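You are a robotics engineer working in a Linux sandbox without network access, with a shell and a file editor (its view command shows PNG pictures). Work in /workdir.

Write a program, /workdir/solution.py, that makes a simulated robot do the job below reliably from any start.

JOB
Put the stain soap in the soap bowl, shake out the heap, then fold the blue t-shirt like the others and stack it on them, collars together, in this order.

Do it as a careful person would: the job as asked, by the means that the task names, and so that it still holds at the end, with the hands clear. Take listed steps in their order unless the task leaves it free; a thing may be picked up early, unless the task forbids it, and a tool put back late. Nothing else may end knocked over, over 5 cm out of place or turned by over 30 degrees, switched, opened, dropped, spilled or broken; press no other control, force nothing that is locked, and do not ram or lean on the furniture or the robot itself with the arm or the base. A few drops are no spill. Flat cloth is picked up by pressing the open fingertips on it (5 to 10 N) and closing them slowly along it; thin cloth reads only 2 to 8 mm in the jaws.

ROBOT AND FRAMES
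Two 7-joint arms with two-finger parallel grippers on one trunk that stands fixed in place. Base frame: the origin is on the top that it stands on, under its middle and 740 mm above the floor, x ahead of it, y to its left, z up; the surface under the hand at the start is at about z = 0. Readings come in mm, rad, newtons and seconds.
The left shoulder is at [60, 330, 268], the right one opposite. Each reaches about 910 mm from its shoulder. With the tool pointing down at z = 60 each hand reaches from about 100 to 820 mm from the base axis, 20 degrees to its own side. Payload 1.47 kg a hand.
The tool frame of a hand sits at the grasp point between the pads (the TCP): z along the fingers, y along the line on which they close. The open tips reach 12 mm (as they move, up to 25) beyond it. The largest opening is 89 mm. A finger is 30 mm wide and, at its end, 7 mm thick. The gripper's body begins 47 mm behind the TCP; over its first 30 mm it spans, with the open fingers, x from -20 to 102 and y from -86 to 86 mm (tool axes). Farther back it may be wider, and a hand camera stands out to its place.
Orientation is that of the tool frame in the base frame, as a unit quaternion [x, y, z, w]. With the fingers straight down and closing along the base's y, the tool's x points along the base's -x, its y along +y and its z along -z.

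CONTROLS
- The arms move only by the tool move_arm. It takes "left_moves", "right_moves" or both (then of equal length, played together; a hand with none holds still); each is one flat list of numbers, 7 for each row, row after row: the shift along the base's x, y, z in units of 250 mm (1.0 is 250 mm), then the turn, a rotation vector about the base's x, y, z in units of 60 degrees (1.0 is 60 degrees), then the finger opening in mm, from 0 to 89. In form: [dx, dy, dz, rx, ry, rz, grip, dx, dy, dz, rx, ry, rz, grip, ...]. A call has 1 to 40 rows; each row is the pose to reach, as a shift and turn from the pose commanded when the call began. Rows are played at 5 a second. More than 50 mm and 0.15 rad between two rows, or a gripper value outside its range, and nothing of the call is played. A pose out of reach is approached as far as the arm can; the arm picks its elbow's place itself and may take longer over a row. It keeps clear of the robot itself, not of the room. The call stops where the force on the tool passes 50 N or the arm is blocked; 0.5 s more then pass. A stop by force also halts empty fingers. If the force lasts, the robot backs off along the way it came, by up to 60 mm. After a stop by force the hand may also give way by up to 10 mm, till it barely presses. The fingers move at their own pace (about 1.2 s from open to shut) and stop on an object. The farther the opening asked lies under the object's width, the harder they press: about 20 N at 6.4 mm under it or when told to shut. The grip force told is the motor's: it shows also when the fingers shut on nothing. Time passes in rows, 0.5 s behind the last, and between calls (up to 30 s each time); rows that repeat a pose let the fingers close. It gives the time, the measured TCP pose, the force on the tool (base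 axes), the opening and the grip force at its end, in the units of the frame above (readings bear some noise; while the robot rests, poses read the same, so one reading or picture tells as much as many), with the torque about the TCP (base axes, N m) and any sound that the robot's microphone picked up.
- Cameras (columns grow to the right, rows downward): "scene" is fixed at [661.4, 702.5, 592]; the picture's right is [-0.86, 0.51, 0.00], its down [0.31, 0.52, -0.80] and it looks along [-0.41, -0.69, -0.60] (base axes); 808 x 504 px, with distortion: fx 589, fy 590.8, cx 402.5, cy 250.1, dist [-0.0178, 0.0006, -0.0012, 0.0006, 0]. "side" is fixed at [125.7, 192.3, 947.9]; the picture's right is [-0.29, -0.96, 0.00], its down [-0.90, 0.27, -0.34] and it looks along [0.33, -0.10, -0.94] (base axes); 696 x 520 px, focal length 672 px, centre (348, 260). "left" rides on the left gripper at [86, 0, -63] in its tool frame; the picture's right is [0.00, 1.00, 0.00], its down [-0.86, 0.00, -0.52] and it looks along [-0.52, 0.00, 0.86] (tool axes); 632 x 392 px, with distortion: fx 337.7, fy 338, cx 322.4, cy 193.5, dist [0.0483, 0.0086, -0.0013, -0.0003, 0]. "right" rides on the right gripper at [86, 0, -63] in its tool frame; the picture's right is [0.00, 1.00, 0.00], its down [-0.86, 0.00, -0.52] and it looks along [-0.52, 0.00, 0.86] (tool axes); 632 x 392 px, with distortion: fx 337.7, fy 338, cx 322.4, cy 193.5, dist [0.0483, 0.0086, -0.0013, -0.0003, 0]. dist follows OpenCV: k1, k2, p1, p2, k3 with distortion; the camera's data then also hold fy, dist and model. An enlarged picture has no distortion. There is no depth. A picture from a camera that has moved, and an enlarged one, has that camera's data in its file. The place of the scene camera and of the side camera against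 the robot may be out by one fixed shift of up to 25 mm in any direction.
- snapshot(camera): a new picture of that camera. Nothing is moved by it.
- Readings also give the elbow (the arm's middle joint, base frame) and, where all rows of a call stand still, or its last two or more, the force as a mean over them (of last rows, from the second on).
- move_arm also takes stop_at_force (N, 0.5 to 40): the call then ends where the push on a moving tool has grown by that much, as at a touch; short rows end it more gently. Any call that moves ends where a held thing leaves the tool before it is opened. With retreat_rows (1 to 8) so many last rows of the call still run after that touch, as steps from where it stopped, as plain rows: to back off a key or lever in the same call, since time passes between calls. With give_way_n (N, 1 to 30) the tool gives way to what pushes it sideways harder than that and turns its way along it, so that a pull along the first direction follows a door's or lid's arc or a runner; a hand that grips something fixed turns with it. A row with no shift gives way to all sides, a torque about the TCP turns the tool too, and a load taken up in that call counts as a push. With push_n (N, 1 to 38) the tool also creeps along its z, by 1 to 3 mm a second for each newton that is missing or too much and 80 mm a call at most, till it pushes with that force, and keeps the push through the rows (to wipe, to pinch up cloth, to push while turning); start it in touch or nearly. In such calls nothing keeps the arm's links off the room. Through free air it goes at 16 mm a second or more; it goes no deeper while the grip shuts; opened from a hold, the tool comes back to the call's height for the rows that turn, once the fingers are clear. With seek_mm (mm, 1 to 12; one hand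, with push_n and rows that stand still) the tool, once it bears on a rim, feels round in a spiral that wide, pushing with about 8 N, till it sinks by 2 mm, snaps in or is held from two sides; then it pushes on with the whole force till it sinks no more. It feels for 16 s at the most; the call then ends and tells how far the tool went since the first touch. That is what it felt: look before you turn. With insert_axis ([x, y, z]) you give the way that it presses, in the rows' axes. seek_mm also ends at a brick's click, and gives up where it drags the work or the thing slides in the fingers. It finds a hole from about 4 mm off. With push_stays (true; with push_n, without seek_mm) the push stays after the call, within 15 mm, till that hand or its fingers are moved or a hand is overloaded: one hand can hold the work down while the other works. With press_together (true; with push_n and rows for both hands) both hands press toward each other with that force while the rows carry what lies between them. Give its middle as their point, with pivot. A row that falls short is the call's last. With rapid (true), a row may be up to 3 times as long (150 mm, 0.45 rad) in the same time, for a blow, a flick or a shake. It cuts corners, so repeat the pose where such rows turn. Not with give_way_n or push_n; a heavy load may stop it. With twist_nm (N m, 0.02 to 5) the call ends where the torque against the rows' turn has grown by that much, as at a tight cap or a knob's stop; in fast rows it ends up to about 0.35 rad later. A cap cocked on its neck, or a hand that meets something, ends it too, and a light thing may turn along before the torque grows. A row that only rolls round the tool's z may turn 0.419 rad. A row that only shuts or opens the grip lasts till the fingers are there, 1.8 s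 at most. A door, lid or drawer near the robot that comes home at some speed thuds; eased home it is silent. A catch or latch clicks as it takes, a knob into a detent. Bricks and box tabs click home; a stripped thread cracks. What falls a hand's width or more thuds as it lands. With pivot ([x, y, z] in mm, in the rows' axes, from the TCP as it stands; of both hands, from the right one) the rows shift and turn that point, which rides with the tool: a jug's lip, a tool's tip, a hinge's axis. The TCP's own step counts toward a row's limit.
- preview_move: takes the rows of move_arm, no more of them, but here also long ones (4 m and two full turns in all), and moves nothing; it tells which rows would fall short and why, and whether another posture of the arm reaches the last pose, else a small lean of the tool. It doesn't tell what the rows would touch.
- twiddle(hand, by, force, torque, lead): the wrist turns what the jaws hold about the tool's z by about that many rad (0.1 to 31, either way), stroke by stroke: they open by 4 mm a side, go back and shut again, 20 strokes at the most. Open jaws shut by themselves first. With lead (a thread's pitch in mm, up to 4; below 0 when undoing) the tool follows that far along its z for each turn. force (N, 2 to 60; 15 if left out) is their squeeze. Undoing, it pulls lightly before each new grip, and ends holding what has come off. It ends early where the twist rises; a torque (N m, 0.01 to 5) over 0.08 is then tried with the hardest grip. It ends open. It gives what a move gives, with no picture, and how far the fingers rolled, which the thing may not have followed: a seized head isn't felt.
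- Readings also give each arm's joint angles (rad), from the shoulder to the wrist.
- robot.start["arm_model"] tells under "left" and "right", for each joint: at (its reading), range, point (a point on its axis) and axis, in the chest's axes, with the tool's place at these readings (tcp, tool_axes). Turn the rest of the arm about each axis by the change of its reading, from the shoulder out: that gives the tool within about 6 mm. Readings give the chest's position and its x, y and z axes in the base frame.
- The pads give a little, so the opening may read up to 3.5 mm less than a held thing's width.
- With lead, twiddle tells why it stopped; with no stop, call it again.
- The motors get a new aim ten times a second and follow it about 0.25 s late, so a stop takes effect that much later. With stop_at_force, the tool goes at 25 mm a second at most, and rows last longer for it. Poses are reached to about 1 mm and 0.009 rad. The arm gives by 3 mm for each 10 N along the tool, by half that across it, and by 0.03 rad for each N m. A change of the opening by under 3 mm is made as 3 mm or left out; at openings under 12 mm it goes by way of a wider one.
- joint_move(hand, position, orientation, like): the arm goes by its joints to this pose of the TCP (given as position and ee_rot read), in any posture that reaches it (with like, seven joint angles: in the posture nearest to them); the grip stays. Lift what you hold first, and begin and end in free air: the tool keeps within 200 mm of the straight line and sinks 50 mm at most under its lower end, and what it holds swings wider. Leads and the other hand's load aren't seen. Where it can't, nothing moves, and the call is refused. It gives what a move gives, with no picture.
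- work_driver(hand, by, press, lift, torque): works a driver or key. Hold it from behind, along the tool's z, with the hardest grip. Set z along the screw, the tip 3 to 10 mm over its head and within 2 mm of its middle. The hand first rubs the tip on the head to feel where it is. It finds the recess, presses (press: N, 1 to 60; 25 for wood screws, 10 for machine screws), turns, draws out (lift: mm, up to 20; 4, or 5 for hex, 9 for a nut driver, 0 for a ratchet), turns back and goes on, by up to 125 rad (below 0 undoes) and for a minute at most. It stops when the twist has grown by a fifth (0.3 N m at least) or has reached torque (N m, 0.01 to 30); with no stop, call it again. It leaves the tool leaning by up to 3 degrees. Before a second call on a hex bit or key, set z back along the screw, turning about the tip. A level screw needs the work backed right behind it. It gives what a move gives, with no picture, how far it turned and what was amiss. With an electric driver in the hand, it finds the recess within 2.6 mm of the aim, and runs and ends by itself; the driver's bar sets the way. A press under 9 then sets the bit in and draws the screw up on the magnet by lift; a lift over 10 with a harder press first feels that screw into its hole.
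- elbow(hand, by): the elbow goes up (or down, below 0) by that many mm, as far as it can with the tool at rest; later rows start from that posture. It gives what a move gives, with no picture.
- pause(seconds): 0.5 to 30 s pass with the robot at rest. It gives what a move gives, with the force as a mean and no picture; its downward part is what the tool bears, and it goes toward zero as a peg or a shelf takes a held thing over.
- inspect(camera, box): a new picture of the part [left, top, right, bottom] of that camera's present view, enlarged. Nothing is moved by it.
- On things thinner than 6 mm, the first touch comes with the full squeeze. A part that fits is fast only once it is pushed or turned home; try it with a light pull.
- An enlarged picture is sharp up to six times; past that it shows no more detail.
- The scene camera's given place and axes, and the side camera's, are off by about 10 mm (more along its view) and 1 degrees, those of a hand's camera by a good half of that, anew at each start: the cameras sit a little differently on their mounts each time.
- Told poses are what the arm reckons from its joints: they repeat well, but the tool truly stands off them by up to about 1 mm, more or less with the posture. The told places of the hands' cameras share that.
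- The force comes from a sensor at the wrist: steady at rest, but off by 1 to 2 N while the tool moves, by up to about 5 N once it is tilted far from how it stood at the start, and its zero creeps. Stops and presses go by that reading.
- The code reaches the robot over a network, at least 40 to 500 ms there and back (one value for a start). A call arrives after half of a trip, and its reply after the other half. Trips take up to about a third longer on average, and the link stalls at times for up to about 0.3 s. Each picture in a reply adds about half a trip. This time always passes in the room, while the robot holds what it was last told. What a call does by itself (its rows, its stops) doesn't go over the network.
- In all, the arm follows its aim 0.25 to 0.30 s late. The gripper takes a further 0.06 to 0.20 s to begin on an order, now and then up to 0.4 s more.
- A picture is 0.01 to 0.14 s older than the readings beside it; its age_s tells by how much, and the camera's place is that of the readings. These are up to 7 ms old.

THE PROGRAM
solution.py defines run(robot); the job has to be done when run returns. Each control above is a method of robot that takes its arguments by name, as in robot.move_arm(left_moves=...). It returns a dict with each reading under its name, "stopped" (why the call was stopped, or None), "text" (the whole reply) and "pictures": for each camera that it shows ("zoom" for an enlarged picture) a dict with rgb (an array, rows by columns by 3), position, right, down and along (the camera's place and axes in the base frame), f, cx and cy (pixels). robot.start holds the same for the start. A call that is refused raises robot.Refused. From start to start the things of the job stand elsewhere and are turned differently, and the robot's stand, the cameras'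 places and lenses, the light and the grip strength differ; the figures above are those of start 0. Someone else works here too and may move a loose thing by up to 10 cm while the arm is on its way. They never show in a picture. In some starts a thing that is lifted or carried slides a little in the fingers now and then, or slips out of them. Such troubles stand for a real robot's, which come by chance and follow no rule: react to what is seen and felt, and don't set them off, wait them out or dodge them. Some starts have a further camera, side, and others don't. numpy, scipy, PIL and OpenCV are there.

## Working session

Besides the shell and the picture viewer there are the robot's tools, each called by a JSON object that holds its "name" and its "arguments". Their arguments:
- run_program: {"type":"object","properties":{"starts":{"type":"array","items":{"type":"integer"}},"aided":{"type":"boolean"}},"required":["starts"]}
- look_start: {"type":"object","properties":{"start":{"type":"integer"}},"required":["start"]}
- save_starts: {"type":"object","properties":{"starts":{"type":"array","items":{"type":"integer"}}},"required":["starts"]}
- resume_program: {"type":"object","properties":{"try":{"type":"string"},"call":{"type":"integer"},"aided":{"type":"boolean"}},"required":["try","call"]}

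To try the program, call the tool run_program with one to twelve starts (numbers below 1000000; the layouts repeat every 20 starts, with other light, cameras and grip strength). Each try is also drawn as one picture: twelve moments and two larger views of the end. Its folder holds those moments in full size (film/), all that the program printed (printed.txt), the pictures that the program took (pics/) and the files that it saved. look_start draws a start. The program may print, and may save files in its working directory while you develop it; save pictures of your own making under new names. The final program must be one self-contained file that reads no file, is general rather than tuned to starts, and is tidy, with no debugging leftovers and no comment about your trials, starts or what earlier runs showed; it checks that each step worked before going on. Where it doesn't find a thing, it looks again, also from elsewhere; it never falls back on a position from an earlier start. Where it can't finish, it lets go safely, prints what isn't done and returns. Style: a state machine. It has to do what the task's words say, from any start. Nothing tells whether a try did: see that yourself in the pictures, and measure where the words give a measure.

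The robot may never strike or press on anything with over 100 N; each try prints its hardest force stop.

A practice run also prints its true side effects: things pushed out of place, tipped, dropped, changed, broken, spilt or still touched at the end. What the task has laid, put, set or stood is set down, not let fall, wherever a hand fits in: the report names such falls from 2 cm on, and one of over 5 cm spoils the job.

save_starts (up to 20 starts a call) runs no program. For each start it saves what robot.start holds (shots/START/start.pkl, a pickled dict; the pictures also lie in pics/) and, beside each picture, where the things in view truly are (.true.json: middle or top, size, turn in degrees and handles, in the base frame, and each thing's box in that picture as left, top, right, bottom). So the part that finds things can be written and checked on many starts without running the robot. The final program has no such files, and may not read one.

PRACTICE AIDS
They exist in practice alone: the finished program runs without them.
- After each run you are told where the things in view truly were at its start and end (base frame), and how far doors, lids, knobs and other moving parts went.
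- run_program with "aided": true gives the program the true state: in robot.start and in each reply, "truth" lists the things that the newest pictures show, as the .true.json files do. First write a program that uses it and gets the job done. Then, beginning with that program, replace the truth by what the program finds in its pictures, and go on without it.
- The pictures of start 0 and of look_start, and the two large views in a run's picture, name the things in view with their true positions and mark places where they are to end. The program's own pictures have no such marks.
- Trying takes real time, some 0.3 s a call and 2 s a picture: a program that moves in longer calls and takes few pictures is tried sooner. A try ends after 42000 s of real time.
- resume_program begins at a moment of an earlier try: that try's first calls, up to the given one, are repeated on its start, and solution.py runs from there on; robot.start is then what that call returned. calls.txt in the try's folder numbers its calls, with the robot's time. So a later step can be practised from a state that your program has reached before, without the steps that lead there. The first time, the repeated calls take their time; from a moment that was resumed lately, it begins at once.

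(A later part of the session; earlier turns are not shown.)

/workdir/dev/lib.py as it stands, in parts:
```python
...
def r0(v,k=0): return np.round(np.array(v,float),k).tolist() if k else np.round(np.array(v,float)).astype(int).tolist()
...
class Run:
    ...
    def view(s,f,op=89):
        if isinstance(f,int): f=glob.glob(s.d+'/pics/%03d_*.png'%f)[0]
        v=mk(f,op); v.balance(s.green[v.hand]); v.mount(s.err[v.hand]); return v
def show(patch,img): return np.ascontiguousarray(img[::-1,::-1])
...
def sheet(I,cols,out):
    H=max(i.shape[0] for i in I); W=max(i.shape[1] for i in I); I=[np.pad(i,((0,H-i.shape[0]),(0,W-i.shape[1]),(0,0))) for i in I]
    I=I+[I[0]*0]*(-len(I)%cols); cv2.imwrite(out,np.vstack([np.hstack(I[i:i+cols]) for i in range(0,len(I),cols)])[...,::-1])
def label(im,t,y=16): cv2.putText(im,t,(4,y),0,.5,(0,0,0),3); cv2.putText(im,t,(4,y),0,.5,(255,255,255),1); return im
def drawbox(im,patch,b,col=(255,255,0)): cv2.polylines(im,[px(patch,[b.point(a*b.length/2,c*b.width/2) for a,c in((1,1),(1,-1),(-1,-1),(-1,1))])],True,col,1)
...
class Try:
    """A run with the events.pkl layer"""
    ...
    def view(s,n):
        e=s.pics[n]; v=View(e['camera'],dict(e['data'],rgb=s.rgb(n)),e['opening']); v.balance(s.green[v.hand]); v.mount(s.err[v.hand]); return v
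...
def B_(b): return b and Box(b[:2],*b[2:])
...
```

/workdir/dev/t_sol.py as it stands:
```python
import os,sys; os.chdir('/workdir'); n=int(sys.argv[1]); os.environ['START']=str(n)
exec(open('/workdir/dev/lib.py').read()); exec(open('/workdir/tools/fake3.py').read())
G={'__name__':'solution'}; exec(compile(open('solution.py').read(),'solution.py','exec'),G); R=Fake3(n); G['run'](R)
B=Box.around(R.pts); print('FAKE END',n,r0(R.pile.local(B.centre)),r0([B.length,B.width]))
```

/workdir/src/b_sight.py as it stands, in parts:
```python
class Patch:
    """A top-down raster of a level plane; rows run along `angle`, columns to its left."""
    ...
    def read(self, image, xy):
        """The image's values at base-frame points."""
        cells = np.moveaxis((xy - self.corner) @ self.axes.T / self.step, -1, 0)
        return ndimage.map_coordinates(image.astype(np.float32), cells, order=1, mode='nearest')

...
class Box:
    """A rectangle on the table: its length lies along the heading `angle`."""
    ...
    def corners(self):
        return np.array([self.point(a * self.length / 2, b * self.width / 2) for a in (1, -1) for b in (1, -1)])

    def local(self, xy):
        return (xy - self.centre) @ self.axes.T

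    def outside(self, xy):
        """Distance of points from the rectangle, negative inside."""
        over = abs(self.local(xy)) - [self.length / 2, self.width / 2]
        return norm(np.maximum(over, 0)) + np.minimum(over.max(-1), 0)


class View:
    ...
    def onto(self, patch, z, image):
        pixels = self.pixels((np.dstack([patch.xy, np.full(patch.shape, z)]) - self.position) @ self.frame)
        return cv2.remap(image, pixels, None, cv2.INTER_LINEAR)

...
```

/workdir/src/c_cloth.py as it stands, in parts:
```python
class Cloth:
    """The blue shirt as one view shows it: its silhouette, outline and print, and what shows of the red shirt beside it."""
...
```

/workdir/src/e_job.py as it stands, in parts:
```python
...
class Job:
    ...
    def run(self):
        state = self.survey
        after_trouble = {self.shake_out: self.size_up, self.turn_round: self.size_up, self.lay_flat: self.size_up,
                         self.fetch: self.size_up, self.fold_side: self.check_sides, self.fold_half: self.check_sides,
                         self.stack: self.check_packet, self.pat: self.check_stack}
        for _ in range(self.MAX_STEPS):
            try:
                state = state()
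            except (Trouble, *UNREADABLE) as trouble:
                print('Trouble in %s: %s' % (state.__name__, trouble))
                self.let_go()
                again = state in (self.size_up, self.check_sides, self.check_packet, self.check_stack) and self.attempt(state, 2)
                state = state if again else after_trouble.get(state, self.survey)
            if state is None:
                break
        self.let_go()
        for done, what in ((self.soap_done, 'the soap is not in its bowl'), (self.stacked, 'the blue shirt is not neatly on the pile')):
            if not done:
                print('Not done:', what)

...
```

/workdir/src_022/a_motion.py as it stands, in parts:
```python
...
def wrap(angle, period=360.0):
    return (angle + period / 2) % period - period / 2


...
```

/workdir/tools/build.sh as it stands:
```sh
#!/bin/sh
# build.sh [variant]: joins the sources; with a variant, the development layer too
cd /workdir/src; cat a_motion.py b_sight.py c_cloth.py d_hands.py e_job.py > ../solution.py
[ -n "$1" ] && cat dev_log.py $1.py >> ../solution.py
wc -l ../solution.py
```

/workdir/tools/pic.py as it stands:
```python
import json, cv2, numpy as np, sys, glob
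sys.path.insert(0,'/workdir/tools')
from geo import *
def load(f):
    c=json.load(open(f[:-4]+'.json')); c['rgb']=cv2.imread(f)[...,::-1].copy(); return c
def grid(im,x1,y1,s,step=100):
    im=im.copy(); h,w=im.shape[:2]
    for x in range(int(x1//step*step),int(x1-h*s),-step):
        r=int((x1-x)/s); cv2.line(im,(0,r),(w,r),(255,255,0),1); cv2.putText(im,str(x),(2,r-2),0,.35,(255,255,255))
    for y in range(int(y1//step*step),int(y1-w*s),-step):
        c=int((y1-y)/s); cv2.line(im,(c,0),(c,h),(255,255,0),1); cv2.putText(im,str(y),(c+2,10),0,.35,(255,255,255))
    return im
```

```bash
cd /workdir && tools/build.sh v024 && (timeout 500 python dev/t_sol.py 2 2>&1 | grep -v '^  ' | tail -40); rm -rf src_024; cp -r src src_024; df -h /workdir | tail -1
```

```text
1631 ../solution.py
spot [400.0, -220.0, 90.0, 0.0, 345.0] [280.0, -70.0, 10.0, 0.0, 345.0]
STATE size_up n 194 t 442.8 real 64 20:07:29
STATE shake_out n 196 t 446.8 real 64 20:07:30
take cost 10.1 {'left': ([394, -37, 4], -5, 20, '->', [251, 153, 14], [], ''), 'right': ([632, -52, 0], 0, 0, '->', [329, -290, 14], [], '')}
STATE size_up n 208 t 473.4 real 65 20:07:31
STATE lay_flat n 215 t 490.2 real 66 20:07:32
take cost 9.9 {'left': ([575, 140, 0], -73, 0, '->', [243, -210, 12], [], ''), 'right': ([666, -160, 0], -73, 0, '->', [557, -210, 12], [], '')}
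STATE size_up n 226 t 516.2 real 67 20:07:32
STATE fold_side n 231 t 529.0 real 67 20:07:33
take cost 6.7 {'right': ([236, -206, 3], 91, 15, '->', [332, -205, 12], [], ''), 'left': ([146, 146, 3], -89, 15, '->', [432, 148, 20], [], '')}
STATE check_sides n 240 t 549.2 real 68 20:07:33
STATE fold_side n 245 t 562.0 real 68 20:07:34
take cost 4.1 {'right': ([562, -203, 0], 91, 0, '->', [438, -204, 12], [], ''), 'left': ([644, 149, 3], 91, 15, '->', [348, 146, 20], [], '')}
STATE check_sides n 254 t 582.4 real 69 20:07:35
MEASURE check_sides [391.7, 22.2, 90.5, 485.5, 191.7] out 8 excess -14 pile [802.8, 225.3, 87.0, 232.7, 208.9] rel [-225, 400]
STATE fold_half n 259 t 595.2 real 70 20:07:35
take cost 12.4 {'right': ([319, 242, 3], -135, 15, '->', [321, -178, 24], [], ''), 'left': ([464, 247, 3], -45, 15, '->', [466, -181, 27], [], '')}
STATE check_packet n 268 t 616.6 real 70 20:07:36
MEASURE check_packet [392.2, -99.3, 90.3, 240.2, 192.2] out 4 excess -11 pile [802.5, 225.3, 87.1, 232.4, 207.3] rel [-345, 394]
PACKET excess -11 fill 0.993
STATE stack n 277 t 638.2 real 71 20:07:37
take cost 52.1 {'left': ([467, -193, 2], -2, 9, '->', [873, 150, 78], [7, -4, -2, 34, -23, -6, -15, -32, -6], 24), 'right': ([319, -192, 3], -180, 13, '->', [725, 160, 79], [3, -13, 0, 47, -47, -2, 46, -10, 0], 24)}
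Trouble in stack: too little cloth in the jaws
let_go
STATE check_packet n 288 t 663.2 real 77 20:07:43
MEASURE check_packet [391.9, -99.3, 90.2, 240.1, 192.0] out 4 excess -11 pile [802.6, 225.4, 87.1, 232.4, 207.5] rel [-345, 394]
PACKET excess -11 fill 0.992
STATE stack n 295 t 676.8 real 78 20:07:44
take cost 51.8 {'left': ([466, -194, 1], 1, 8, '->', [873, 150, 77], [7, -2, 1, 27, -26, -6, -12, -32, -1], 24), 'right': ([318, -193, 3], -180, 13, '->', [725, 159, 80], [3, -13, 0, 47, -47, 0, 51, -10, 0], 24)}
STATE check_stack n 305 t 702.8 real 84 20:07:50
MEASURE check_stack [802.7, 216.2, 87.2, 242.8, 192.2] out 5 excess -8 pile [802.6, 225.4, 87.1, 232.4, 207.5] rel [-9, -1]
PACKET excess -8 fill 0.991
STATE pat n 310 t 715.6 real 85 20:07:50
pat cost 8.8 ['left'] [9]
STATE check_stack n 316 t 739.4 real 85 20:07:51
MEASURE check_stack [803.3, 215.9, 87.3, 243.0, 192.9] out 4 excess -9 pile [802.6, 225.4, 87.1, 232.4, 207.5] rel [-9, -1]
PACKET excess -9 fill 0.990
let_go
END 748.2 real 85
FAKE END 2 [-11, 0] [248, 196]
/dev/vda        252G  3.6G   78G   5% /
```

{"name": "run_program", "arguments": {"starts": [482,492,502,512,481,503,505,508,510,516,519,514], "aided": true}}

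```text
start 482: the program ran to its end; ended at 1722 s after 667 calls; force stops 0; side effects: none; picture: runs/024_start482/film.png
truly, at the start (base frame, mm): stain soap middle [559.0, 149.0, 13.0], turned -105.0 degrees; bowl top [119.0, -149.0, 5.0], turned -53.0 degrees; blue painting t-shirt middle [422.0, 212.0, 35.0], its own corners (two of the hem, then the upper outer ends) [[412.0, 292.0, 2.0], [443.0, 221.0, 1.0], [327.0, 179.0, 1.0], [483.0, 284.0, 3.0]], the middle of its top edge [386.0, 112.0, 2.0], 17% lying open
truly, at the end (base frame, mm): stain soap middle [128.0, -143.0, 18.0], turned 31.0 degrees; bowl top [119.0, -148.0, 5.0], turned -53.0 degrees; blue painting t-shirt middle [797.0, 239.0, 54.0], its own corners (two of the hem, then the upper outer ends) [[801.0, 126.0, 66.0], [773.0, 113.0, 49.0], [689.0, 300.0, 44.0], [867.0, 277.0, 51.0]], the middle of its top edge [785.0, 128.0, 59.0], 26% lying open
Trouble in shake_out: stopped in row 11 (right hand): the held thing left the tool; the commanded pose is now the measured one
Trouble in letting go: stopped (right hand): the held thing left the tool; the commanded pose is now the measured one
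Trouble in stack: too little cloth in the jaws

start 492: the program ran to its end; ended at 766 s after 279 calls; force stops 0; side effects: none; picture: runs/024_start492/film.png
truly, at the start (base frame, mm): stain soap middle [586.0, 172.0, 13.0], turned -96.0 degrees; bowl top [125.0, -153.0, 5.0], turned -119.0 degrees; blue painting t-shirt middle [410.0, 200.0, 35.0], its own corners (two of the hem, then the upper outer ends) [[419.0, 280.0, 2.0], [433.0, 203.0, 1.0], [310.0, 190.0, 1.0], [486.0, 255.0, 3.0]], the middle of its top edge [351.0, 111.0, 2.0], 17% lying open
truly, at the end (base frame, mm): stain soap middle [129.0, -154.0, 18.0], turned -5.0 degrees; bowl top [125.0, -153.0, 5.0], turned -119.0 degrees; blue painting t-shirt middle [843.0, 196.0, 54.0], its own corners (two of the hem, then the upper outer ends) [[899.0, 74.0, 60.0], [838.0, 66.0, 51.0], [831.0, 212.0, 55.0], [927.0, 277.0, 60.0]], the middle of its top edge [856.0, 90.0, 59.0], 26% lying open

start 502: the program ran to its end; ended at 1028 s after 405 calls; force stops 0; side effects: none; picture: runs/024_start502/film.png
truly, at the start (base frame, mm): stain soap middle [559.0, 149.0, 13.0], turned -105.0 degrees; bowl top [119.0, -149.0, 5.0], turned -53.0 degrees; blue painting t-shirt middle [422.0, 212.0, 35.0], its own corners (two of the hem, then the upper outer ends) [[412.0, 292.0, 2.0], [443.0, 221.0, 1.0], [327.0, 179.0, 1.0], [483.0, 284.0, 3.0]], the middle of its top edge [386.0, 112.0, 2.0], 17% lying open
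truly, at the end (base frame, mm): stain soap middle [127.0, -145.0, 18.0], turned 30.0 degrees; bowl top [119.0, -149.0, 5.0], turned -53.0 degrees; blue painting t-shirt middle [807.0, 242.0, 56.0], its own corners (two of the hem, then the upper outer ends) [[815.0, 111.0, 52.0], [775.0, 123.0, 50.0], [778.0, 278.0, 54.0], [872.0, 295.0, 50.0]], the middle of its top edge [776.0, 125.0, 54.0], 25% lying open

start 512: the program ran to its end; ended at 2318 s after 799 calls; force stops 0; side effects: none; picture: runs/024_start512/film.png
truly, at the start (base frame, mm): stain soap middle [586.0, 172.0, 13.0], turned -96.0 degrees; bowl top [125.0, -153.0, 5.0], turned -119.0 degrees; blue painting t-shirt middle [410.0, 200.0, 35.0], its own corners (two of the hem, then the upper outer ends) [[419.0, 280.0, 2.0], [433.0, 202.0, 1.0], [310.0, 190.0, 1.0], [486.0, 255.0, 3.0]], the middle of its top edge [351.0, 111.0, 2.0], 17% lying open
truly, at the end (base frame, mm): stain soap middle [133.0, -149.0, 18.0], turned 39.0 degrees; bowl top [125.0, -153.0, 5.0], turned -119.0 degrees; blue painting t-shirt middle [865.0, 211.0, 57.0], its own corners (two of the hem, then the upper outer ends) [[885.0, 82.0, 51.0], [897.0, 178.0, 43.0], [872.0, 193.0, 75.0], [934.0, 251.0, 51.0]], the middle of its top edge [841.0, 99.0, 43.0], 26% lying open
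Trouble in stack: too little cloth in the jaws
Trouble in stack: too little cloth in the jaws
Not done: the blue shirt is not neatly on the pile

start 481: the program ran to its end; ended at 1208 s after 490 calls; force stops 0; side effects: none; picture: runs/024_start481/film.png
truly, at the start (base frame, mm): stain soap middle [472.0, 70.0, 13.0], turned -159.0 degrees; bowl top [180.0, 511.0, 5.0], turned 169.0 degrees; blue painting t-shirt middle [523.0, 277.0, 35.0], its own corners (two of the hem, then the upper outer ends) [[601.0, 297.0, 2.0], [534.0, 257.0, 1.0], [478.0, 367.0, 1.0], [602.0, 226.0, 3.0]], the middle of its top edge [419.0, 300.0, 2.0], 17% lying open; folded red t-shirt middle [523.0, -167.0, 31.0], turned 88.0 degrees; folded yellow t-shirt middle [517.0, -161.0, 10.0], turned 87.0 degrees; soap bowl middle [180.0, 511.0, 18.0], turned 169.0 degrees
truly, at the end (base frame, mm): stain soap middle [178.0, 511.0, 18.0], turned 66.0 degrees; bowl top [180.0, 511.0, 5.0], turned 169.0 degrees; blue painting t-shirt middle [532.0, -168.0, 55.0], its own corners (two of the hem, then the upper outer ends) [[419.0, -180.0, 46.0], [418.0, -85.0, 54.0], [568.0, -122.0, 47.0], [582.0, -180.0, 51.0]], the middle of its top edge [407.0, -166.0, 49.0], 27% lying open; soap bowl middle [180.0, 511.0, 18.0], turned 169.0 degrees
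Trouble in fold_side: too little cloth in the jaws
Trouble in fold_side: too little cloth in the jaws
Trouble in fold_side: too little cloth in the jaws

start 503: the program ran to its end; ended at 758 s after 308 calls; force stops 0; side effects: none; picture: runs/024_start503/film.png
truly, at the start (base frame, mm): stain soap middle [445.0, -253.0, 13.0], turned -134.0 degrees; bowl top [241.0, 172.0, 5.0], turned 150.0 degrees; blue painting t-shirt middle [516.0, -133.0, 35.0], its own corners (two of the hem, then the upper outer ends) [[597.0, -136.0, 2.0], [521.0, -155.0, 1.0], [499.0, -34.0, 1.0], [578.0, -205.0, 3.0]], the middle of its top edge [423.0, -81.0, 2.0], 17% lying open; soap bowl middle [241.0, 172.0, 18.0], turned 150.0 degrees; folded red t-shirt middle [520.0, -513.0, 31.0], turned 97.0 degrees; folded yellow t-shirt middle [510.0, -514.0, 10.0], turned 96.0 degrees
truly, at the end (base frame, mm): stain soap middle [245.0, 173.0, 18.0], turned -166.0 degrees; bowl top [241.0, 172.0, 5.0], turned 150.0 degrees; blue painting t-shirt middle [526.0, -507.0, 55.0], its own corners (two of the hem, then the upper outer ends) [[405.0, -538.0, 50.0], [403.0, -478.0, 43.0], [539.0, -479.0, 53.0], [579.0, -524.0, 50.0]], the middle of its top edge [414.0, -509.0, 47.0], 25% lying open; small canvas middle [380.0, 570.0, 129.0], turned -3.0 degrees; folded red t-shirt middle [520.0, -513.0, 31.0], turned 97.0 degrees
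Trouble in carrying the soap: stopped in row 5 (right hand): the held thing left the tool; the commanded pose is now the measured one

start 505: the program ran to its end; ended at 722 s after 279 calls; force stops 0; side effects: none; picture: runs/024_start505/film.png
truly, at the start (base frame, mm): stain soap middle [449.0, -253.0, 13.0], turned 117.0 degrees; bowl top [249.0, 212.0, 5.0], turned -178.0 degrees; blue painting t-shirt middle [508.0, -43.0, 35.0], its own corners (two of the hem, then the upper outer ends) [[586.0, -60.0, 2.0], [509.0, -66.0, 1.0], [507.0, 57.0, 1.0], [555.0, -125.0, 3.0]], the middle of its top edge [425.0, 24.0, 2.0], 17% lying open; soap bowl middle [249.0, 212.0, 18.0], turned -178.0 degrees; folded red t-shirt middle [491.0, -531.0, 31.0], turned 114.0 degrees; folded yellow t-shirt middle [483.0, -530.0, 10.0], turned 112.0 degrees
truly, at the end (base frame, mm): stain soap middle [253.0, 212.0, 18.0], turned 162.0 degrees; bowl top [249.0, 212.0, 5.0], turned -178.0 degrees; blue painting t-shirt middle [494.0, -521.0, 54.0], its own corners (two of the hem, then the upper outer ends) [[400.0, -589.0, 43.0], [371.0, -541.0, 46.0], [472.0, -423.0, 59.0], [553.0, -555.0, 50.0]], the middle of its top edge [387.0, -565.0, 55.0], 26% lying open; small canvas middle [380.0, 570.0, 129.0], turned -3.0 degrees; folded red t-shirt middle [491.0, -531.0, 31.0], turned 114.0 degrees; soap bowl middle [249.0, 212.0, 18.0], turned -178.0 degrees; folded yellow t-shirt middle [483.0, -530.0, 10.0], turned 112.0 degrees

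start 508: the program ran to its end; ended at 952 s after 330 calls; force stops 0; side effects: none; picture: runs/024_start508/film.png
truly, at the start (base frame, mm): stain soap middle [459.0, -254.0, 13.0], turned -157.0 degrees; bowl top [259.0, 236.0, 5.0], turned 166.0 degrees; blue painting t-shirt middle [543.0, -20.0, 35.0], its own corners (two of the hem, then the upper outer ends) [[619.0, -50.0, 2.0], [541.0, -43.0, 1.0], [559.0, 79.0, 1.0], [578.0, -108.0, 3.0]], the middle of its top edge [472.0, 59.0, 2.0], 17% lying open; soap bowl middle [259.0, 236.0, 18.0], turned 166.0 degrees
truly, at the end (base frame, mm): stain soap middle [262.0, 236.0, 18.0], turned 158.0 degrees; bowl top [259.0, 236.0, 5.0], turned 166.0 degrees; blue painting t-shirt middle [489.0, -515.0, 54.0], its own corners (two of the hem, then the upper outer ends) [[362.0, -506.0, 48.0], [380.0, -497.0, 56.0], [484.0, -487.0, 50.0], [527.0, -559.0, 50.0]], the middle of its top edge [371.0, -507.0, 59.0], 25% lying open; small canvas middle [380.0, 570.0, 129.0], turned -3.0 degrees; folded red t-shirt middle [479.0, -518.0, 31.0], turned 78.0 degrees; soap bowl middle [259.0, 236.0, 18.0], turned 166.0 degrees; folded yellow t-shirt middle [474.0, -506.0, 10.0], turned 76.0 degrees

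start 510: the program ran to its end; ended at 1156 s after 434 calls; force stops 0; side effects: none; picture: runs/024_start510/film.png
truly, at the start (base frame, mm): stain soap middle [500.0, -140.0, 13.0], turned 157.0 degrees; bowl top [217.0, 288.0, 5.0], turned -156.0 degrees; blue painting t-shirt middle [549.0, 61.0, 35.0], its own corners (two of the hem, then the upper outer ends) [[628.0, 41.0, 2.0], [549.0, 38.0, 1.0], [553.0, 162.0, 1.0], [594.0, -22.0, 3.0]], the middle of its top edge [469.0, 131.0, 2.0], 17% lying open; soap bowl middle [217.0, 288.0, 18.0], turned -156.0 degrees; folded red t-shirt middle [486.0, -386.0, 31.0], turned 98.0 degrees; folded yellow t-shirt middle [476.0, -389.0, 10.0], turned 96.0 degrees
truly, at the end (base frame, mm): stain soap middle [219.0, 289.0, 18.0], turned 22.0 degrees; bowl top [217.0, 288.0, 5.0], turned -156.0 degrees; blue painting t-shirt middle [497.0, -376.0, 54.0], its own corners (two of the hem, then the upper outer ends) [[381.0, -438.0, 54.0], [372.0, -356.0, 45.0], [524.0, -315.0, 51.0], [573.0, -430.0, 51.0]], the middle of its top edge [387.0, -396.0, 50.0], 27% lying open; small canvas middle [380.0, 670.0, 129.0], turned -3.0 degrees; folded red t-shirt middle [486.0, -386.0, 31.0], turned 98.0 degrees; soap bowl middle [217.0, 288.0, 18.0], turned -156.0 degrees; folded yellow t-shirt middle [476.0, -389.0, 10.0], turned 96.0 degrees
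Trouble in shake_out: too little cloth in the jaws
Trouble in shake_out: too little cloth in the jaws
Trouble in shake_out: stopped in row 12 (left hand): the held thing left the tool; the commanded pose is now the measured one

start 516: the program ran to its end; ended at 817 s after 309 calls; force stops 0; side effects: none; picture: runs/024_start516/film.png
truly, at the start (base frame, mm): stain soap middle [450.0, 75.0, 13.0], turned -128.0 degrees; bowl top [236.0, 541.0, 5.0], turned -158.0 degrees; blue painting t-shirt middle [570.0, 269.0, 35.0], its own corners (two of the hem, then the upper outer ends) [[650.0, 278.0, 2.0], [578.0, 248.0, 1.0], [538.0, 364.0, 1.0], [642.0, 207.0, 3.0]], the middle of its top edge [470.0, 306.0, 2.0], 17% lying open; soap bowl middle [236.0, 541.0, 18.0], turned -158.0 degrees; folded red t-shirt middle [509.0, -200.0, 31.0], turned 70.0 degrees; folded yellow t-shirt middle [504.0, -193.0, 10.0], turned 69.0 degrees
truly, at the end (base frame, mm): stain soap middle [240.0, 544.0, 18.0], turned -128.0 degrees; bowl top [236.0, 541.0, 5.0], turned -158.0 degrees; blue painting t-shirt middle [518.0, -204.0, 54.0], its own corners (two of the hem, then the upper outer ends) [[403.0, -177.0, 60.0], [433.0, -124.0, 57.0], [505.0, -241.0, 66.0], [521.0, -219.0, 50.0]], the middle of its top edge [408.0, -150.0, 56.0], 27% lying open; soap bowl middle [236.0, 541.0, 18.0], turned -158.0 degrees
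Trouble in shake_out: too little cloth in the jaws
Trouble in shake_out: too little cloth in the jaws

start 519: the program ran to its end; ended at 874 s after 359 calls; force stops 0; side effects: none; picture: runs/024_start519/film.png
truly, at the start (base frame, mm): stain soap middle [493.0, -156.0, 13.0], turned 89.0 degrees; bowl top [220.0, 365.0, 5.0], turned -169.0 degrees; blue painting t-shirt middle [496.0, 18.0, 35.0], its own corners (two of the hem, then the upper outer ends) [[576.0, 25.0, 2.0], [504.0, -4.0, 1.0], [465.0, 113.0, 1.0], [566.0, -46.0, 3.0]], the middle of its top edge [397.0, 56.0, 2.0], 17% lying open; soap bowl middle [220.0, 365.0, 18.0], turned -169.0 degrees
truly, at the end (base frame, mm): stain soap middle [222.0, 366.0, 18.0], turned 45.0 degrees; bowl top [220.0, 365.0, 5.0], turned -169.0 degrees; blue painting t-shirt middle [517.0, -412.0, 54.0], its own corners (two of the hem, then the upper outer ends) [[394.0, -406.0, 49.0], [407.0, -362.0, 49.0], [536.0, -404.0, 55.0], [556.0, -438.0, 49.0]], the middle of its top edge [403.0, -380.0, 48.0], 28% lying open; soap bowl middle [220.0, 365.0, 18.0], turned -169.0 degrees; folded red t-shirt middle [509.0, -408.0, 31.0], turned 77.0 degrees; folded yellow t-shirt middle [503.0, -397.0, 10.0], turned 76.0 degrees

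start 514: the program ran to its end; ended at 1347 s after 468 calls; force stops 0; side effects: none; picture: runs/024_start514/film.png
truly, at the start (base frame, mm): stain soap middle [407.0, -235.0, 13.0], turned -127.0 degrees; bowl top [195.0, 224.0, 5.0], turned -163.0 degrees; blue painting t-shirt middle [443.0, 1.0, 35.0], its own corners (two of the hem, then the upper outer ends) [[521.0, -20.0, 2.0], [443.0, -23.0, 1.0], [448.0, 101.0, 1.0], [487.0, -83.0, 3.0]], the middle of its top edge [364.0, 71.0, 2.0], 17% lying open; soap bowl middle [195.0, 224.0, 18.0], turned -163.0 degrees; folded red t-shirt middle [439.0, -479.0, 31.0], turned 80.0 degrees; folded yellow t-shirt middle [433.0, -466.0, 10.0], turned 78.0 degrees
truly, at the end (base frame, mm): stain soap middle [199.0, 221.0, 18.0], turned 144.0 degrees; bowl top [195.0, 224.0, 5.0], turned -163.0 degrees; blue painting t-shirt middle [445.0, -475.0, 54.0], its own corners (two of the hem, then the upper outer ends) [[322.0, -467.0, 51.0], [335.0, -442.0, 56.0], [442.0, -456.0, 49.0], [477.0, -533.0, 50.0]], the middle of its top edge [323.0, -459.0, 56.0], 27% lying open; small canvas middle [330.0, 620.0, 129.0], turned -3.0 degrees; folded red t-shirt middle [439.0, -479.0, 31.0], turned 80.0 degrees; folded yellow t-shirt middle [433.0, -466.0, 10.0], turned 78.0 degrees; soap bowl middle [195.0, 224.0, 18.0], turned -163.0 degrees
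Trouble in shake_out: too little cloth in the jaws
```

```bash
cd /workdir; ls runs | grep 024; for d in runs/024_*; do echo "== $d"; grep -E 'STATE|FORCED|MEASURE|END|CAP' $d/log.txt | awk '/STATE/{ if($2!="size_up" && $2!="check_soap" && $2!="check_sides"&& $2!="check_packet"&& $2!="check_stack") printf "%s ", $2; next} /MEASURE/{printf "[%s %s x %s o%s e%s] ", substr($2,7,3), $6, $7, $9, $11; next} {printf "<%s> ", $0}' | sed 's/shake_out/SH/g; s/lay_flat/LF/g; s/fold_side/fs/g; s/fold_half/fh/g; s/turn_round/TR/g'; echo; done; cat dev/ends.py
```

```text
024_start481
024_start482
024_start492
024_start502
024_start503
024_start505
024_start508
024_start510
024_start512
024_start514
024_start516
024_start519
== runs/024_start481
survey put_soap SH LF fs fs [sid 485.5, x 176.4] o8 e-14] fh [pac 236.8, x 188.4] o5 e-10] stack [sta 231.5, x 200.2] o10 e-5] pat [sta 234.1, x 199.2] o11 e-4] <FORCED REJECTION> fetch survey SH SH LF TR LF fs fs fs fs fs SH SH TR SH SH LF TR LF fs fs fs [sid 482.7, x 192.0] o10 e-12] fh [pac 231.6, x 204.3] o5 e-10] stack [sta 227.8, x 216.7] o12 e-3] pat [sta 230.9, x 217.0] o11 e-4] <END 1207.9 real 7616> 
== runs/024_start482
survey put_soap SH SH LF SH SH LF TR LF fs fs [sid 477.6, x 173.6] o9 e-13] fh [pac 239.7, x 189.7] o8 e-7] <FORCED REJECTION> SH SH SH SH SH SH SH SH LF fs fs [sid 482.1, x 173.6] o10 e-12] fh [pac 232.0, x 189.6] o4 e-11] stack [sta 227.8, x 195.3] o4 e-11] pat [sta 229.8, x 196.6] o4 e-11] fetch survey SH SH LF TR LF TR LF fs fs [sid 480.9, x 187.1] o8 e-14] fh [pac 239.1, x 202.6] o5 e-10] stack [pac 228.6, x 205.5] o4 e-11] stack [sta 223.4, x 217.0] o12 e-3] pat [sta 229.3, x 215.7] o8 e-7] <END 1722.0 real 9990> 
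== runs/024_start492
survey put_soap SH LF TR LF fs fs [sid 477.2, x 186.1] o22 e-0] fh [pac 233.7, x 214.7] o10 e-5] <FORCED REJECTION> SH SH LF TR LF fs fs [sid 479.0, x 176.0] o11 e-11] fh [pac 239.0, x 191.1] o8 e-7] stack [sta 235.7, x 202.4] o5 e-10] pat [sta 237.5, x 201.9] o5 e-10] <END 765.9 real 4795> 
== runs/024_start502
survey put_soap SH LF TR LF fs fs [sid 476.7, x 182.6] o11 e-11] fh [pac 236.7, x 198.2] o8 e-7] stack [sta 231.0, x 214.1] o9 e-6] pat [sta 232.6, x 213.1] o9 e-6] <FORCED REJECTION> fetch survey SH SH SH SH SH LF TR SH TR LF fs fs [sid 487.0, x 168.6] o9 e-11] fh [pac 237.9, x 184.1] o5 e-8] stack [sta 226.2, x 191.9] o11 e-4] pat [sta 230.9, x 199.4] o10 e-5] <END 1027.8 real 6614> 
== runs/024_start503
survey put_soap put_soap SH LF fs fs [sid 477.7, x 184.0] o10 e-12] fh [pac 237.2, x 200.6] o3 e-12] <FORCED REJECTION> SH SH SH SH SH LF fs fs [sid 481.0, x 183.0] o11 e-11] fh [pac 232.0, x 195.9] o2 e-13] stack [sta 227.8, x 200.1] o12 e-3] pat [sta 230.0, x 200.6] o12 e-3] <END 757.8 real 5377> 
== runs/024_start505
survey put_soap SH LF fs fs [sid 484.6, x 191.2] o10 e-12] fh [pac 233.0, x 208.6] o6 e-9] stack [sta 229.3, x 213.9] o8 e-7] pat [sta 233.1, x 215.2] o7 e-8] <FORCED REJECTION> fetch survey SH LF fs fs [sid 483.3, x 185.3] o10 e-12] fh [pac 234.2, x 200.9] o4 e-11] stack [sta 228.8, x 203.7] o8 e-7] pat [sta 230.0, x 203.6] o8 e-7] <END 722.3 real 4729> 
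== runs/024_start508
survey put_soap SH LF fs fs [sid 484.1, x 185.4] o9 e-13] fh [pac 235.8, x 205.9] o4 e-11] <FORCED REJECTION> SH SH LF TR LF TR LF TR LF fs fs [sid 483.5, x 182.4] o10 e-12] fh [pac 236.1, x 192.9] o5 e-10] stack [sta 227.5, x 197.9] o8 e-7] pat [sta 231.4, x 195.8] o7 e-8] <END 951.6 real 5908> 
== runs/024_start510
survey put_soap SH LF fs fs [sid 486.2, x 190.6] o8 e-14] fh [pac 235.7, x 206.6] o5 e-10] stack [sta 231.8, x 213.5] o8 e-7] pat [sta 232.9, x 213.7] o8 e-7] <FORCED REJECTION> fetch survey SH SH SH SH SH SH SH LF TR LF TR LF fs fs [sid 476.5, x 187.2] o10 e-12] fh [pac 238.0, x 201.6] o9 e-6] stack [sta 233.6, x 212.0] o5 e-10] pat [sta 235.9, x 212.5] o5 e-10] <END 1155.5 real 6937> 
== runs/024_start512
survey put_soap SH LF TR LF fs fs [sid 484.7, x 170.4] o10 e-12] fh [pac 240.9, x 185.1] o2 e-9] stack [sta 233.2, x 190.7] o6 e-7] pat [sta 234.0, x 191.8] o8 e-7] <FORCED REJECTION> fetch survey SH SH SH SH TR LF fs fs [sid 483.5, x 182.4] o10 e-12] fh [pac 240.0, x 192.8] o3 e-12] stack [pac 234.8, x 190.9] o2 e-13] stack [sta 224.3, x 205.4] o9 e-6] pat [sta 228.8, x 204.8] o8 e-7] fetch survey SH SH fs fs [sid 464.5, x 191.9] o23 e1] fh [pac 244.3, x 236.7] o6 e7] SH SH SH SH LF TR LF TR SH SH SH LF TR LF TR LF fs fs [sid 477.3, x 178.1] o9 e-13] fh [pac 236.7, x 200.2] o4 e-11] stack [pac 231.4, x 200.4] o3 e-12] stack [sta 216.5, x 212.8] o12 e-0] <END 2317.8 real 11748> 
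== runs/024_start514
survey put_soap SH LF fs fs [sid 486.1, x 184.5] o8 e-14] fh [pac 233.3, x 194.7] o6 e-9] <FORCED REJECTION> SH SH SH SH SH SH SH LF TR LF fs fs [sid 437.5, x 185.5] o73 e51] SH SH LF TR LF fs fs [sid 485.6, x 183.2] o9 e-13] fh [pac 233.6, x 198.7] o4 e-11] stack [sta 232.6, x 210.2] o9 e-6] pat [sta 234.1, x 209.7] o8 e-7] <END 1346.7 real 7873> 
== runs/024_start516
survey put_soap SH LF fs fs [sid 483.9, x 194.6] o9 e-13] fh [pac 233.8, x 213.0] o4 e-11] <FORCED REJECTION> SH SH SH SH SH LF TR LF fs fs [sid 484.0, x 188.0] o9 e-13] fh [pac 236.1, x 201.0] o3 e-12] stack [sta 231.6, x 207.8] o9 e-6] pat [sta 234.0, x 210.4] o10 e-5] <END 816.8 real 5344> 
== runs/024_start519
survey put_soap SH LF fs fs [sid 480.6, x 184.6] o9 e-13] fh [pac 238.4, x 200.9] o6 e-9] stack [sta 234.1, x 212.8] o10 e-5] pat [sta 235.2, x 215.1] o10 e-5] <FORCED REJECTION> fetch survey SH SH SH SH SH LF fs fs [sid 481.9, x 189.6] o10 e-12] fh [pac 230.6, x 208.8] o7 e-8] stack [sta 231.4, x 221.0] o8 e-7] pat [sta 232.5, x 219.5] o8 e-7] <END 874.2 real 5753> 
exec(open('/workdir/dev/lib.py').read())
I=[]
for T in batch(*map(int,sys.argv[1:])):
    n=T.tagged('end')[-1]; v=T.view(n); m=[e for e in T.E if e['kind']=='measure'][-1]; b=B_(m['pile'])
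    q=Patch(b.centre,(155,150),.75,b.angle); im=show(q,v.onto(q,55,v.rgb)); drawbox(im,q,Box(b.centre,b.angle,244,215),(255,80,80)); I.append(label(im,T.name))
sheet(I,4,'/workdir/view/a.png')
```

```bash
cd /workdir && for s in 482 492 502 512; do echo == $s; grep -E 'MEASURE check_(stack|packet)|PACKET|STATE (stack|pat|fetch)|FORCED|pat cost' -A0 runs/024_start$s/log.txt | grep -v '^--' | cut -c1-200; grep -A3 'STATE stack' runs/024_start$s/log.txt | grep take | cut -c1-300;  done
```

```text
== 482
MEASURE check_packet [400.9, -128.7, 91.9, 239.7, 189.7] out 8 excess -7 pile [803.3, 225.7, 87.3, 227.8, 204.0] rel [-373, 385]
PACKET excess -7 fill 0.969
FORCED REJECTION
MEASURE check_packet [409.9, -149.4, 92.0, 232.0, 189.6] out 4 excess -11 pile [802.5, 225.4, 87.4, 226.8, 203.7] rel [-392, 375]
PACKET excess -11 fill 0.973
STATE stack n 424 t 1068.0 real 7042 22:06:06
MEASURE check_stack [789.3, 223.5, 92.1, 227.8, 195.3] out 4 excess -11 pile [802.5, 225.4, 87.4, 226.8, 203.7] rel [-2, 13]
PACKET excess -11 fill 0.949
STATE pat n 439 t 1116.5 real 7396 22:12:00
pat cost 12.1 ['left'] [9]
MEASURE check_stack [786.4, 224.2, 90.7, 229.8, 196.6] out 4 excess -11 pile [802.5, 225.4, 87.4, 226.8, 203.7] rel [-2, 16]
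PACKET excess -9 fill 0.944
STATE fetch n 448 t 1146.2 real 7557 22:14:42
MEASURE check_packet [404.6, -131.8, 87.0, 239.1, 202.6] out 5 excess -10 pile [802.9, 225.5, 87.1, 227.3, 203.9] rel [-377, 380]
PACKET excess -10 fill 0.965
STATE stack n 624 t 1598.0 real 9450 22:46:14
MEASURE check_packet [407.5, -137.1, 87.7, 228.6, 205.5] out 4 excess -11 pile [803.1, 225.2, 87.6, 226.8, 205.6] rel [-379, 380]
PACKET excess -1 fill 0.949
STATE stack n 642 t 1644.5 real 9597 22:48:41
MEASURE check_stack [802.1, 233.1, 91.2, 223.4, 217.0] out 12 excess -3 pile [803.1, 225.2, 87.6, 226.8, 205.6] rel [8, 1]
PACKET excess -3 fill 0.947
STATE pat n 657 t 1691.7 real 9893 22:53:37
pat cost 8.7 ['left'] [9]
MEASURE check_stack [800.8, 232.0, 90.3, 229.3, 215.7] out 8 excess -7 pile [803.1, 225.2, 87.6, 226.8, 205.6] rel [7, 3]
PACKET excess -7 fill 0.944
== 492
MEASURE check_packet [394.7, -110.2, 85.7, 233.7, 214.7] out 10 excess -5 pile [834.1, 186.2, 98.9, 227.0, 206.2] rel [-225, 480]
PACKET excess 4 fill 0.944
FORCED REJECTION
MEASURE check_packet [416.9, -106.7, 87.4, 239.0, 191.1] out 8 excess -7 pile [834.4, 186.4, 99.0, 227.4, 205.9] rel [-224, 458]
PACKET excess -7 fill 0.974
STATE stack n 255 t 684.1 real 4156 21:18:01
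MEASURE check_stack [842.5, 184.9, 97.8, 235.7, 202.4] out 5 excess -10 pile [834.4, 186.4, 99.0, 227.4, 205.9] rel [-3, -8]
PACKET excess -10 fill 0.955
STATE pat n 270 t 737.1 real 4641 21:26:06
pat cost 18.0 ['left'] [8]
MEASURE check_stack [841.3, 185.7, 97.5, 237.5, 201.9] out 5 excess -10 pile [834.4, 186.4, 99.0, 227.4, 205.9] rel [-2, -7]
PACKET excess -10 fill 0.954
== 502
MEASURE check_packet [396.3, -127.7, 89.9, 236.7, 198.2] out 8 excess -7 pile [800.6, 225.7, 87.1, 226.0, 203.5] rel [-373, 386]
PACKET excess -7 fill 0.971
STATE stack n 142 t 334.6 real 1950 20:41:31
MEASURE check_stack [800.7, 230.1, 85.2, 231.0, 214.1] out 9 excess -6 pile [800.6, 225.7, 87.1, 226.0, 203.5] rel [4, 0]
PACKET excess -6 fill 0.948
STATE pat n 157 t 383.6 real 2467 20:50:07
pat cost 8.9 ['left'] [9]
MEASURE check_stack [800.1, 231.5, 85.3, 232.6, 213.1] out 9 excess -6 pile [800.6, 225.7, 87.1, 226.0, 203.5] rel [6, 1]
PACKET excess -6 fill 0.949
FORCED REJECTION
STATE fetch n 166 t 411.2 real 2613 20:52:34
MEASURE check_packet [390.5, -121.7, 89.9, 237.9, 184.1] out 5 excess -8 pile [800.8, 225.6, 87.1, 225.6, 203.4] rel [-368, 392]
PACKET excess -8 fill 0.969
STATE stack n 380 t 943.1 real 6084 21:50:25
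MEASURE check_stack [811.0, 233.1, 83.1, 226.2, 191.9] out 11 excess -4 pile [800.8, 225.6, 87.1, 225.6, 203.4] rel [8, -10]
PACKET excess -4 fill 0.966
STATE pat n 395 t 996.4 real 6466 21:56:47
pat cost 9.0 ['left'] [9]
MEASURE check_stack [808.7, 235.5, 81.7, 230.9, 199.4] out 10 excess -5 pile [800.8, 225.6, 87.1, 225.6, 203.4] rel [10, -7]
PACKET excess -5 fill 0.952
== 512
MEASURE check_packet [405.5, -112.8, 89.7, 240.9, 185.1] out 2 excess -9 pile [834.1, 184.9, 98.9, 228.1, 205.5] rel [-227, 470]
PACKET excess -9 fill 0.969
STATE stack n 143 t 394.6 real 2270 20:46:36
MEASURE check_stack [837.8, 182.1, 95.8, 233.2, 190.7] out 6 excess -7 pile [834.1, 184.9, 98.9, 228.1, 205.5] rel [-3, -3]
PACKET excess -7 fill 0.962
STATE pat n 158 t 447.3 real 2774 20:55:00
pat cost 18.2 ['left'] [8]
MEASURE check_stack [835.7, 182.1, 96.2, 234.0, 191.8] out 8 excess -7 pile [834.1, 184.9, 98.9, 228.1, 205.5] rel [-3, -1]
PACKET excess -7 fill 0.959
FORCED REJECTION
STATE fetch n 166 t 475.0 real 2928 20:57:34
MEASURE check_packet [423.8, -117.5, 89.8, 240.0, 192.8] out 3 excess -12 pile [834.0, 184.7, 99.1, 227.5, 205.8] rel [-234, 453]
PACKET excess -12 fill 0.979
STATE stack n 347 t 995.1 real 6063 21:49:49
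MEASURE check_packet [433.4, -127.2, 85.8, 234.8, 190.9] out 2 excess -13 pile [834.4, 184.9, 99.0, 227.4, 205.4] rel [-246, 445]
PACKET excess -13 fill 0.962
STATE stack n 365 t 1051.3 real 6262 21:53:08
MEASURE check_stack [846.3, 195.6, 92.2, 224.3, 205.4] out 9 excess -6 pile [834.4, 184.9, 99.0, 227.4, 205.4] rel [9, -13]
PACKET excess -6 fill 0.961
STATE pat n 380 t 1105.1 real 6591 21:58:37
pat cost 17.6 ['left'] [8]
MEASURE check_stack [845.1, 197.3, 93.1, 228.8, 204.8] out 8 excess -7 pile [834.4, 184.9, 99.0, 227.4, 205.4] rel [11, -12]
PACKET excess -7 fill 0.956
STATE fetch n 388 t 1132.7 real 6708 22:00:34
MEASURE check_packet [409.7, -139.7, 99.3, 244.3, 236.7] out 6 excess 7 pile [834.1, 185.0, 99.1, 227.9, 205.6] rel [-253, 471]
PACKET excess 32 fill 0.916
MEASURE check_packet [400.1, -116.3, 89.0, 236.7, 200.2] out 4 excess -11 pile [834.2, 184.7, 99.1, 228.2, 205.8] rel [-228, 476]
PACKET excess -11 fill 0.960
STATE stack n 765 t 2207.5 real 11196 23:15:22
MEASURE check_packet [406.0, -119.2, 83.4, 231.4, 200.4] out 3 excess -12 pile [834.3, 184.8, 98.9, 227.4, 205.4] rel [-234, 470]
PACKET excess -5 fill 0.953
STATE stack n 783 t 2259.8 real 11428 23:19:14
MEASURE check_stack [854.5, 201.7, 81.4, 216.5, 212.8] out 12 excess -0 pile [834.3, 184.8, 98.9, 227.4, 205.4] rel [14, -23]
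PACKET excess -0 fill 0.957
```

```bash
cd /workdir && cat > dev/st_all.py <<'E'
# every stack check of some dev runs
exec(open('/workdir/dev/lib.py').read())
I=[]
for s in sys.argv[1:]:
    T=Try(s)
    for m in [e for e in T.E if e['kind']=='measure' and e['state']=='check_stack']:
        n=max(k for k in T.pics if k<=m['n']); v=T.view(n); p=B_(m['pile']); b=B_(m['shape']); c=Cloth(v,T.table,55)
        off=p.local(b.corners())-p.local(p.corners())
        print(s,n,'size',r0([b.length,b.width]),'rel',r0(p.local(b.centre)),'turn %.1f'%wrap(b.angle-p.angle),'pile',r0([*p.centre,p.angle,p.length,p.width]),'off',r0(off),'red %.0f'%b.outside(c.red).max(initial=0))
        q=Patch(p.centre,(165,155),1.0,p.angle); im=show(q,v.onto(q,55,v.rgb)); drawbox(im,q,Box(p.centre,p.angle,244,215),(255,80,80)); drawbox(im,q,b); I.append(label(im,'%s:%d off %d'%(s,n,abs(off).max())))
sheet(I,6,'/workdir/view/a.png')
E
python dev/st_all.py 482 492 502 512
```

```text
482 439 size [228, 195] rel [-2, 13] turn 4.7 pile [802, 225, 87, 227, 204] off [[-10, 18], [6, 27], [-11, -1], [5, 8]] red 14
482 448 size [230, 197] rel [-2, 16] turn 3.3 pile [802, 225, 87, 227, 204] off [[-6, 19], [5, 26], [-9, 6], [2, 13]] red 15
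482 657 size [223, 217] rel [8, 1] turn 3.6 pile [803, 225, 88, 227, 206] off [[-1, 14], [13, 3], [3, 0], [17, -11]] red 7
482 666 size [229, 216] rel [7, 3] turn 2.7 pile [803, 225, 88, 227, 206] off [[3, 13], [13, 3], [0, 2], [11, -8]] red 1
492 270 size [236, 202] rel [-3, -8] turn -1.2 pile [834, 186, 99, 227, 206] off [[3, -12], [-1, -8], [-5, -7], [-9, -4]] red 0
492 278 size [238, 202] rel [-2, -7] turn -1.5 pile [834, 186, 99, 227, 206] off [[6, -12], [1, -8], [-4, -6], [-9, -2]] red 0
502 157 size [231, 214] rel [4, 0] turn -1.9 pile [801, 226, 87, 226, 204] off [[10, 2], [3, -9], [6, 9], [-2, -1]] red 0
502 166 size [233, 213] rel [6, 1] turn -1.8 pile [801, 226, 87, 226, 204] off [[12, 2], [6, -8], [6, 9], [-1, 0]] red 0
502 395 size [226, 192] rel [8, -10] turn -4.0 pile [801, 226, 87, 226, 203] off [[15, -24], [1, -12], [15, -8], [1, 4]] red 11
502 404 size [231, 199] rel [10, -7] turn -5.4 pile [801, 226, 87, 226, 203] off [[22, -21], [3, -16], [18, 1], [-1, 6]] red 0
512 158 size [233, 191] rel [-3, -3] turn -3.1 pile [834, 185, 99, 228, 206] off [[4, -17], [-6, -2], [-1, -4], [-11, 11]] red 10
512 166 size [234, 192] rel [-3, -1] turn -2.7 pile [834, 185, 99, 228, 206] off [[4, -14], [-5, 0], [-1, -3], [-10, 11]] red 8
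512 380 size [224, 205] rel [9, -13] turn -6.8 pile [834, 185, 99, 227, 205] off [[19, -27], [-6, -26], [23, -1], [-1, 1]] red 14
512 388 size [229, 205] rel [11, -13] turn -5.9 pile [834, 185, 99, 227, 205] off [[21, -25], [0, -23], [21, -2], [0, 0]] red 12
512 798 size [216, 213] rel [14, -23] turn -17.5 pile [834, 185, 99, 227, 205] off [[35, -56], [-29, -54], [56, 9], [-8, 11]] red 32
```

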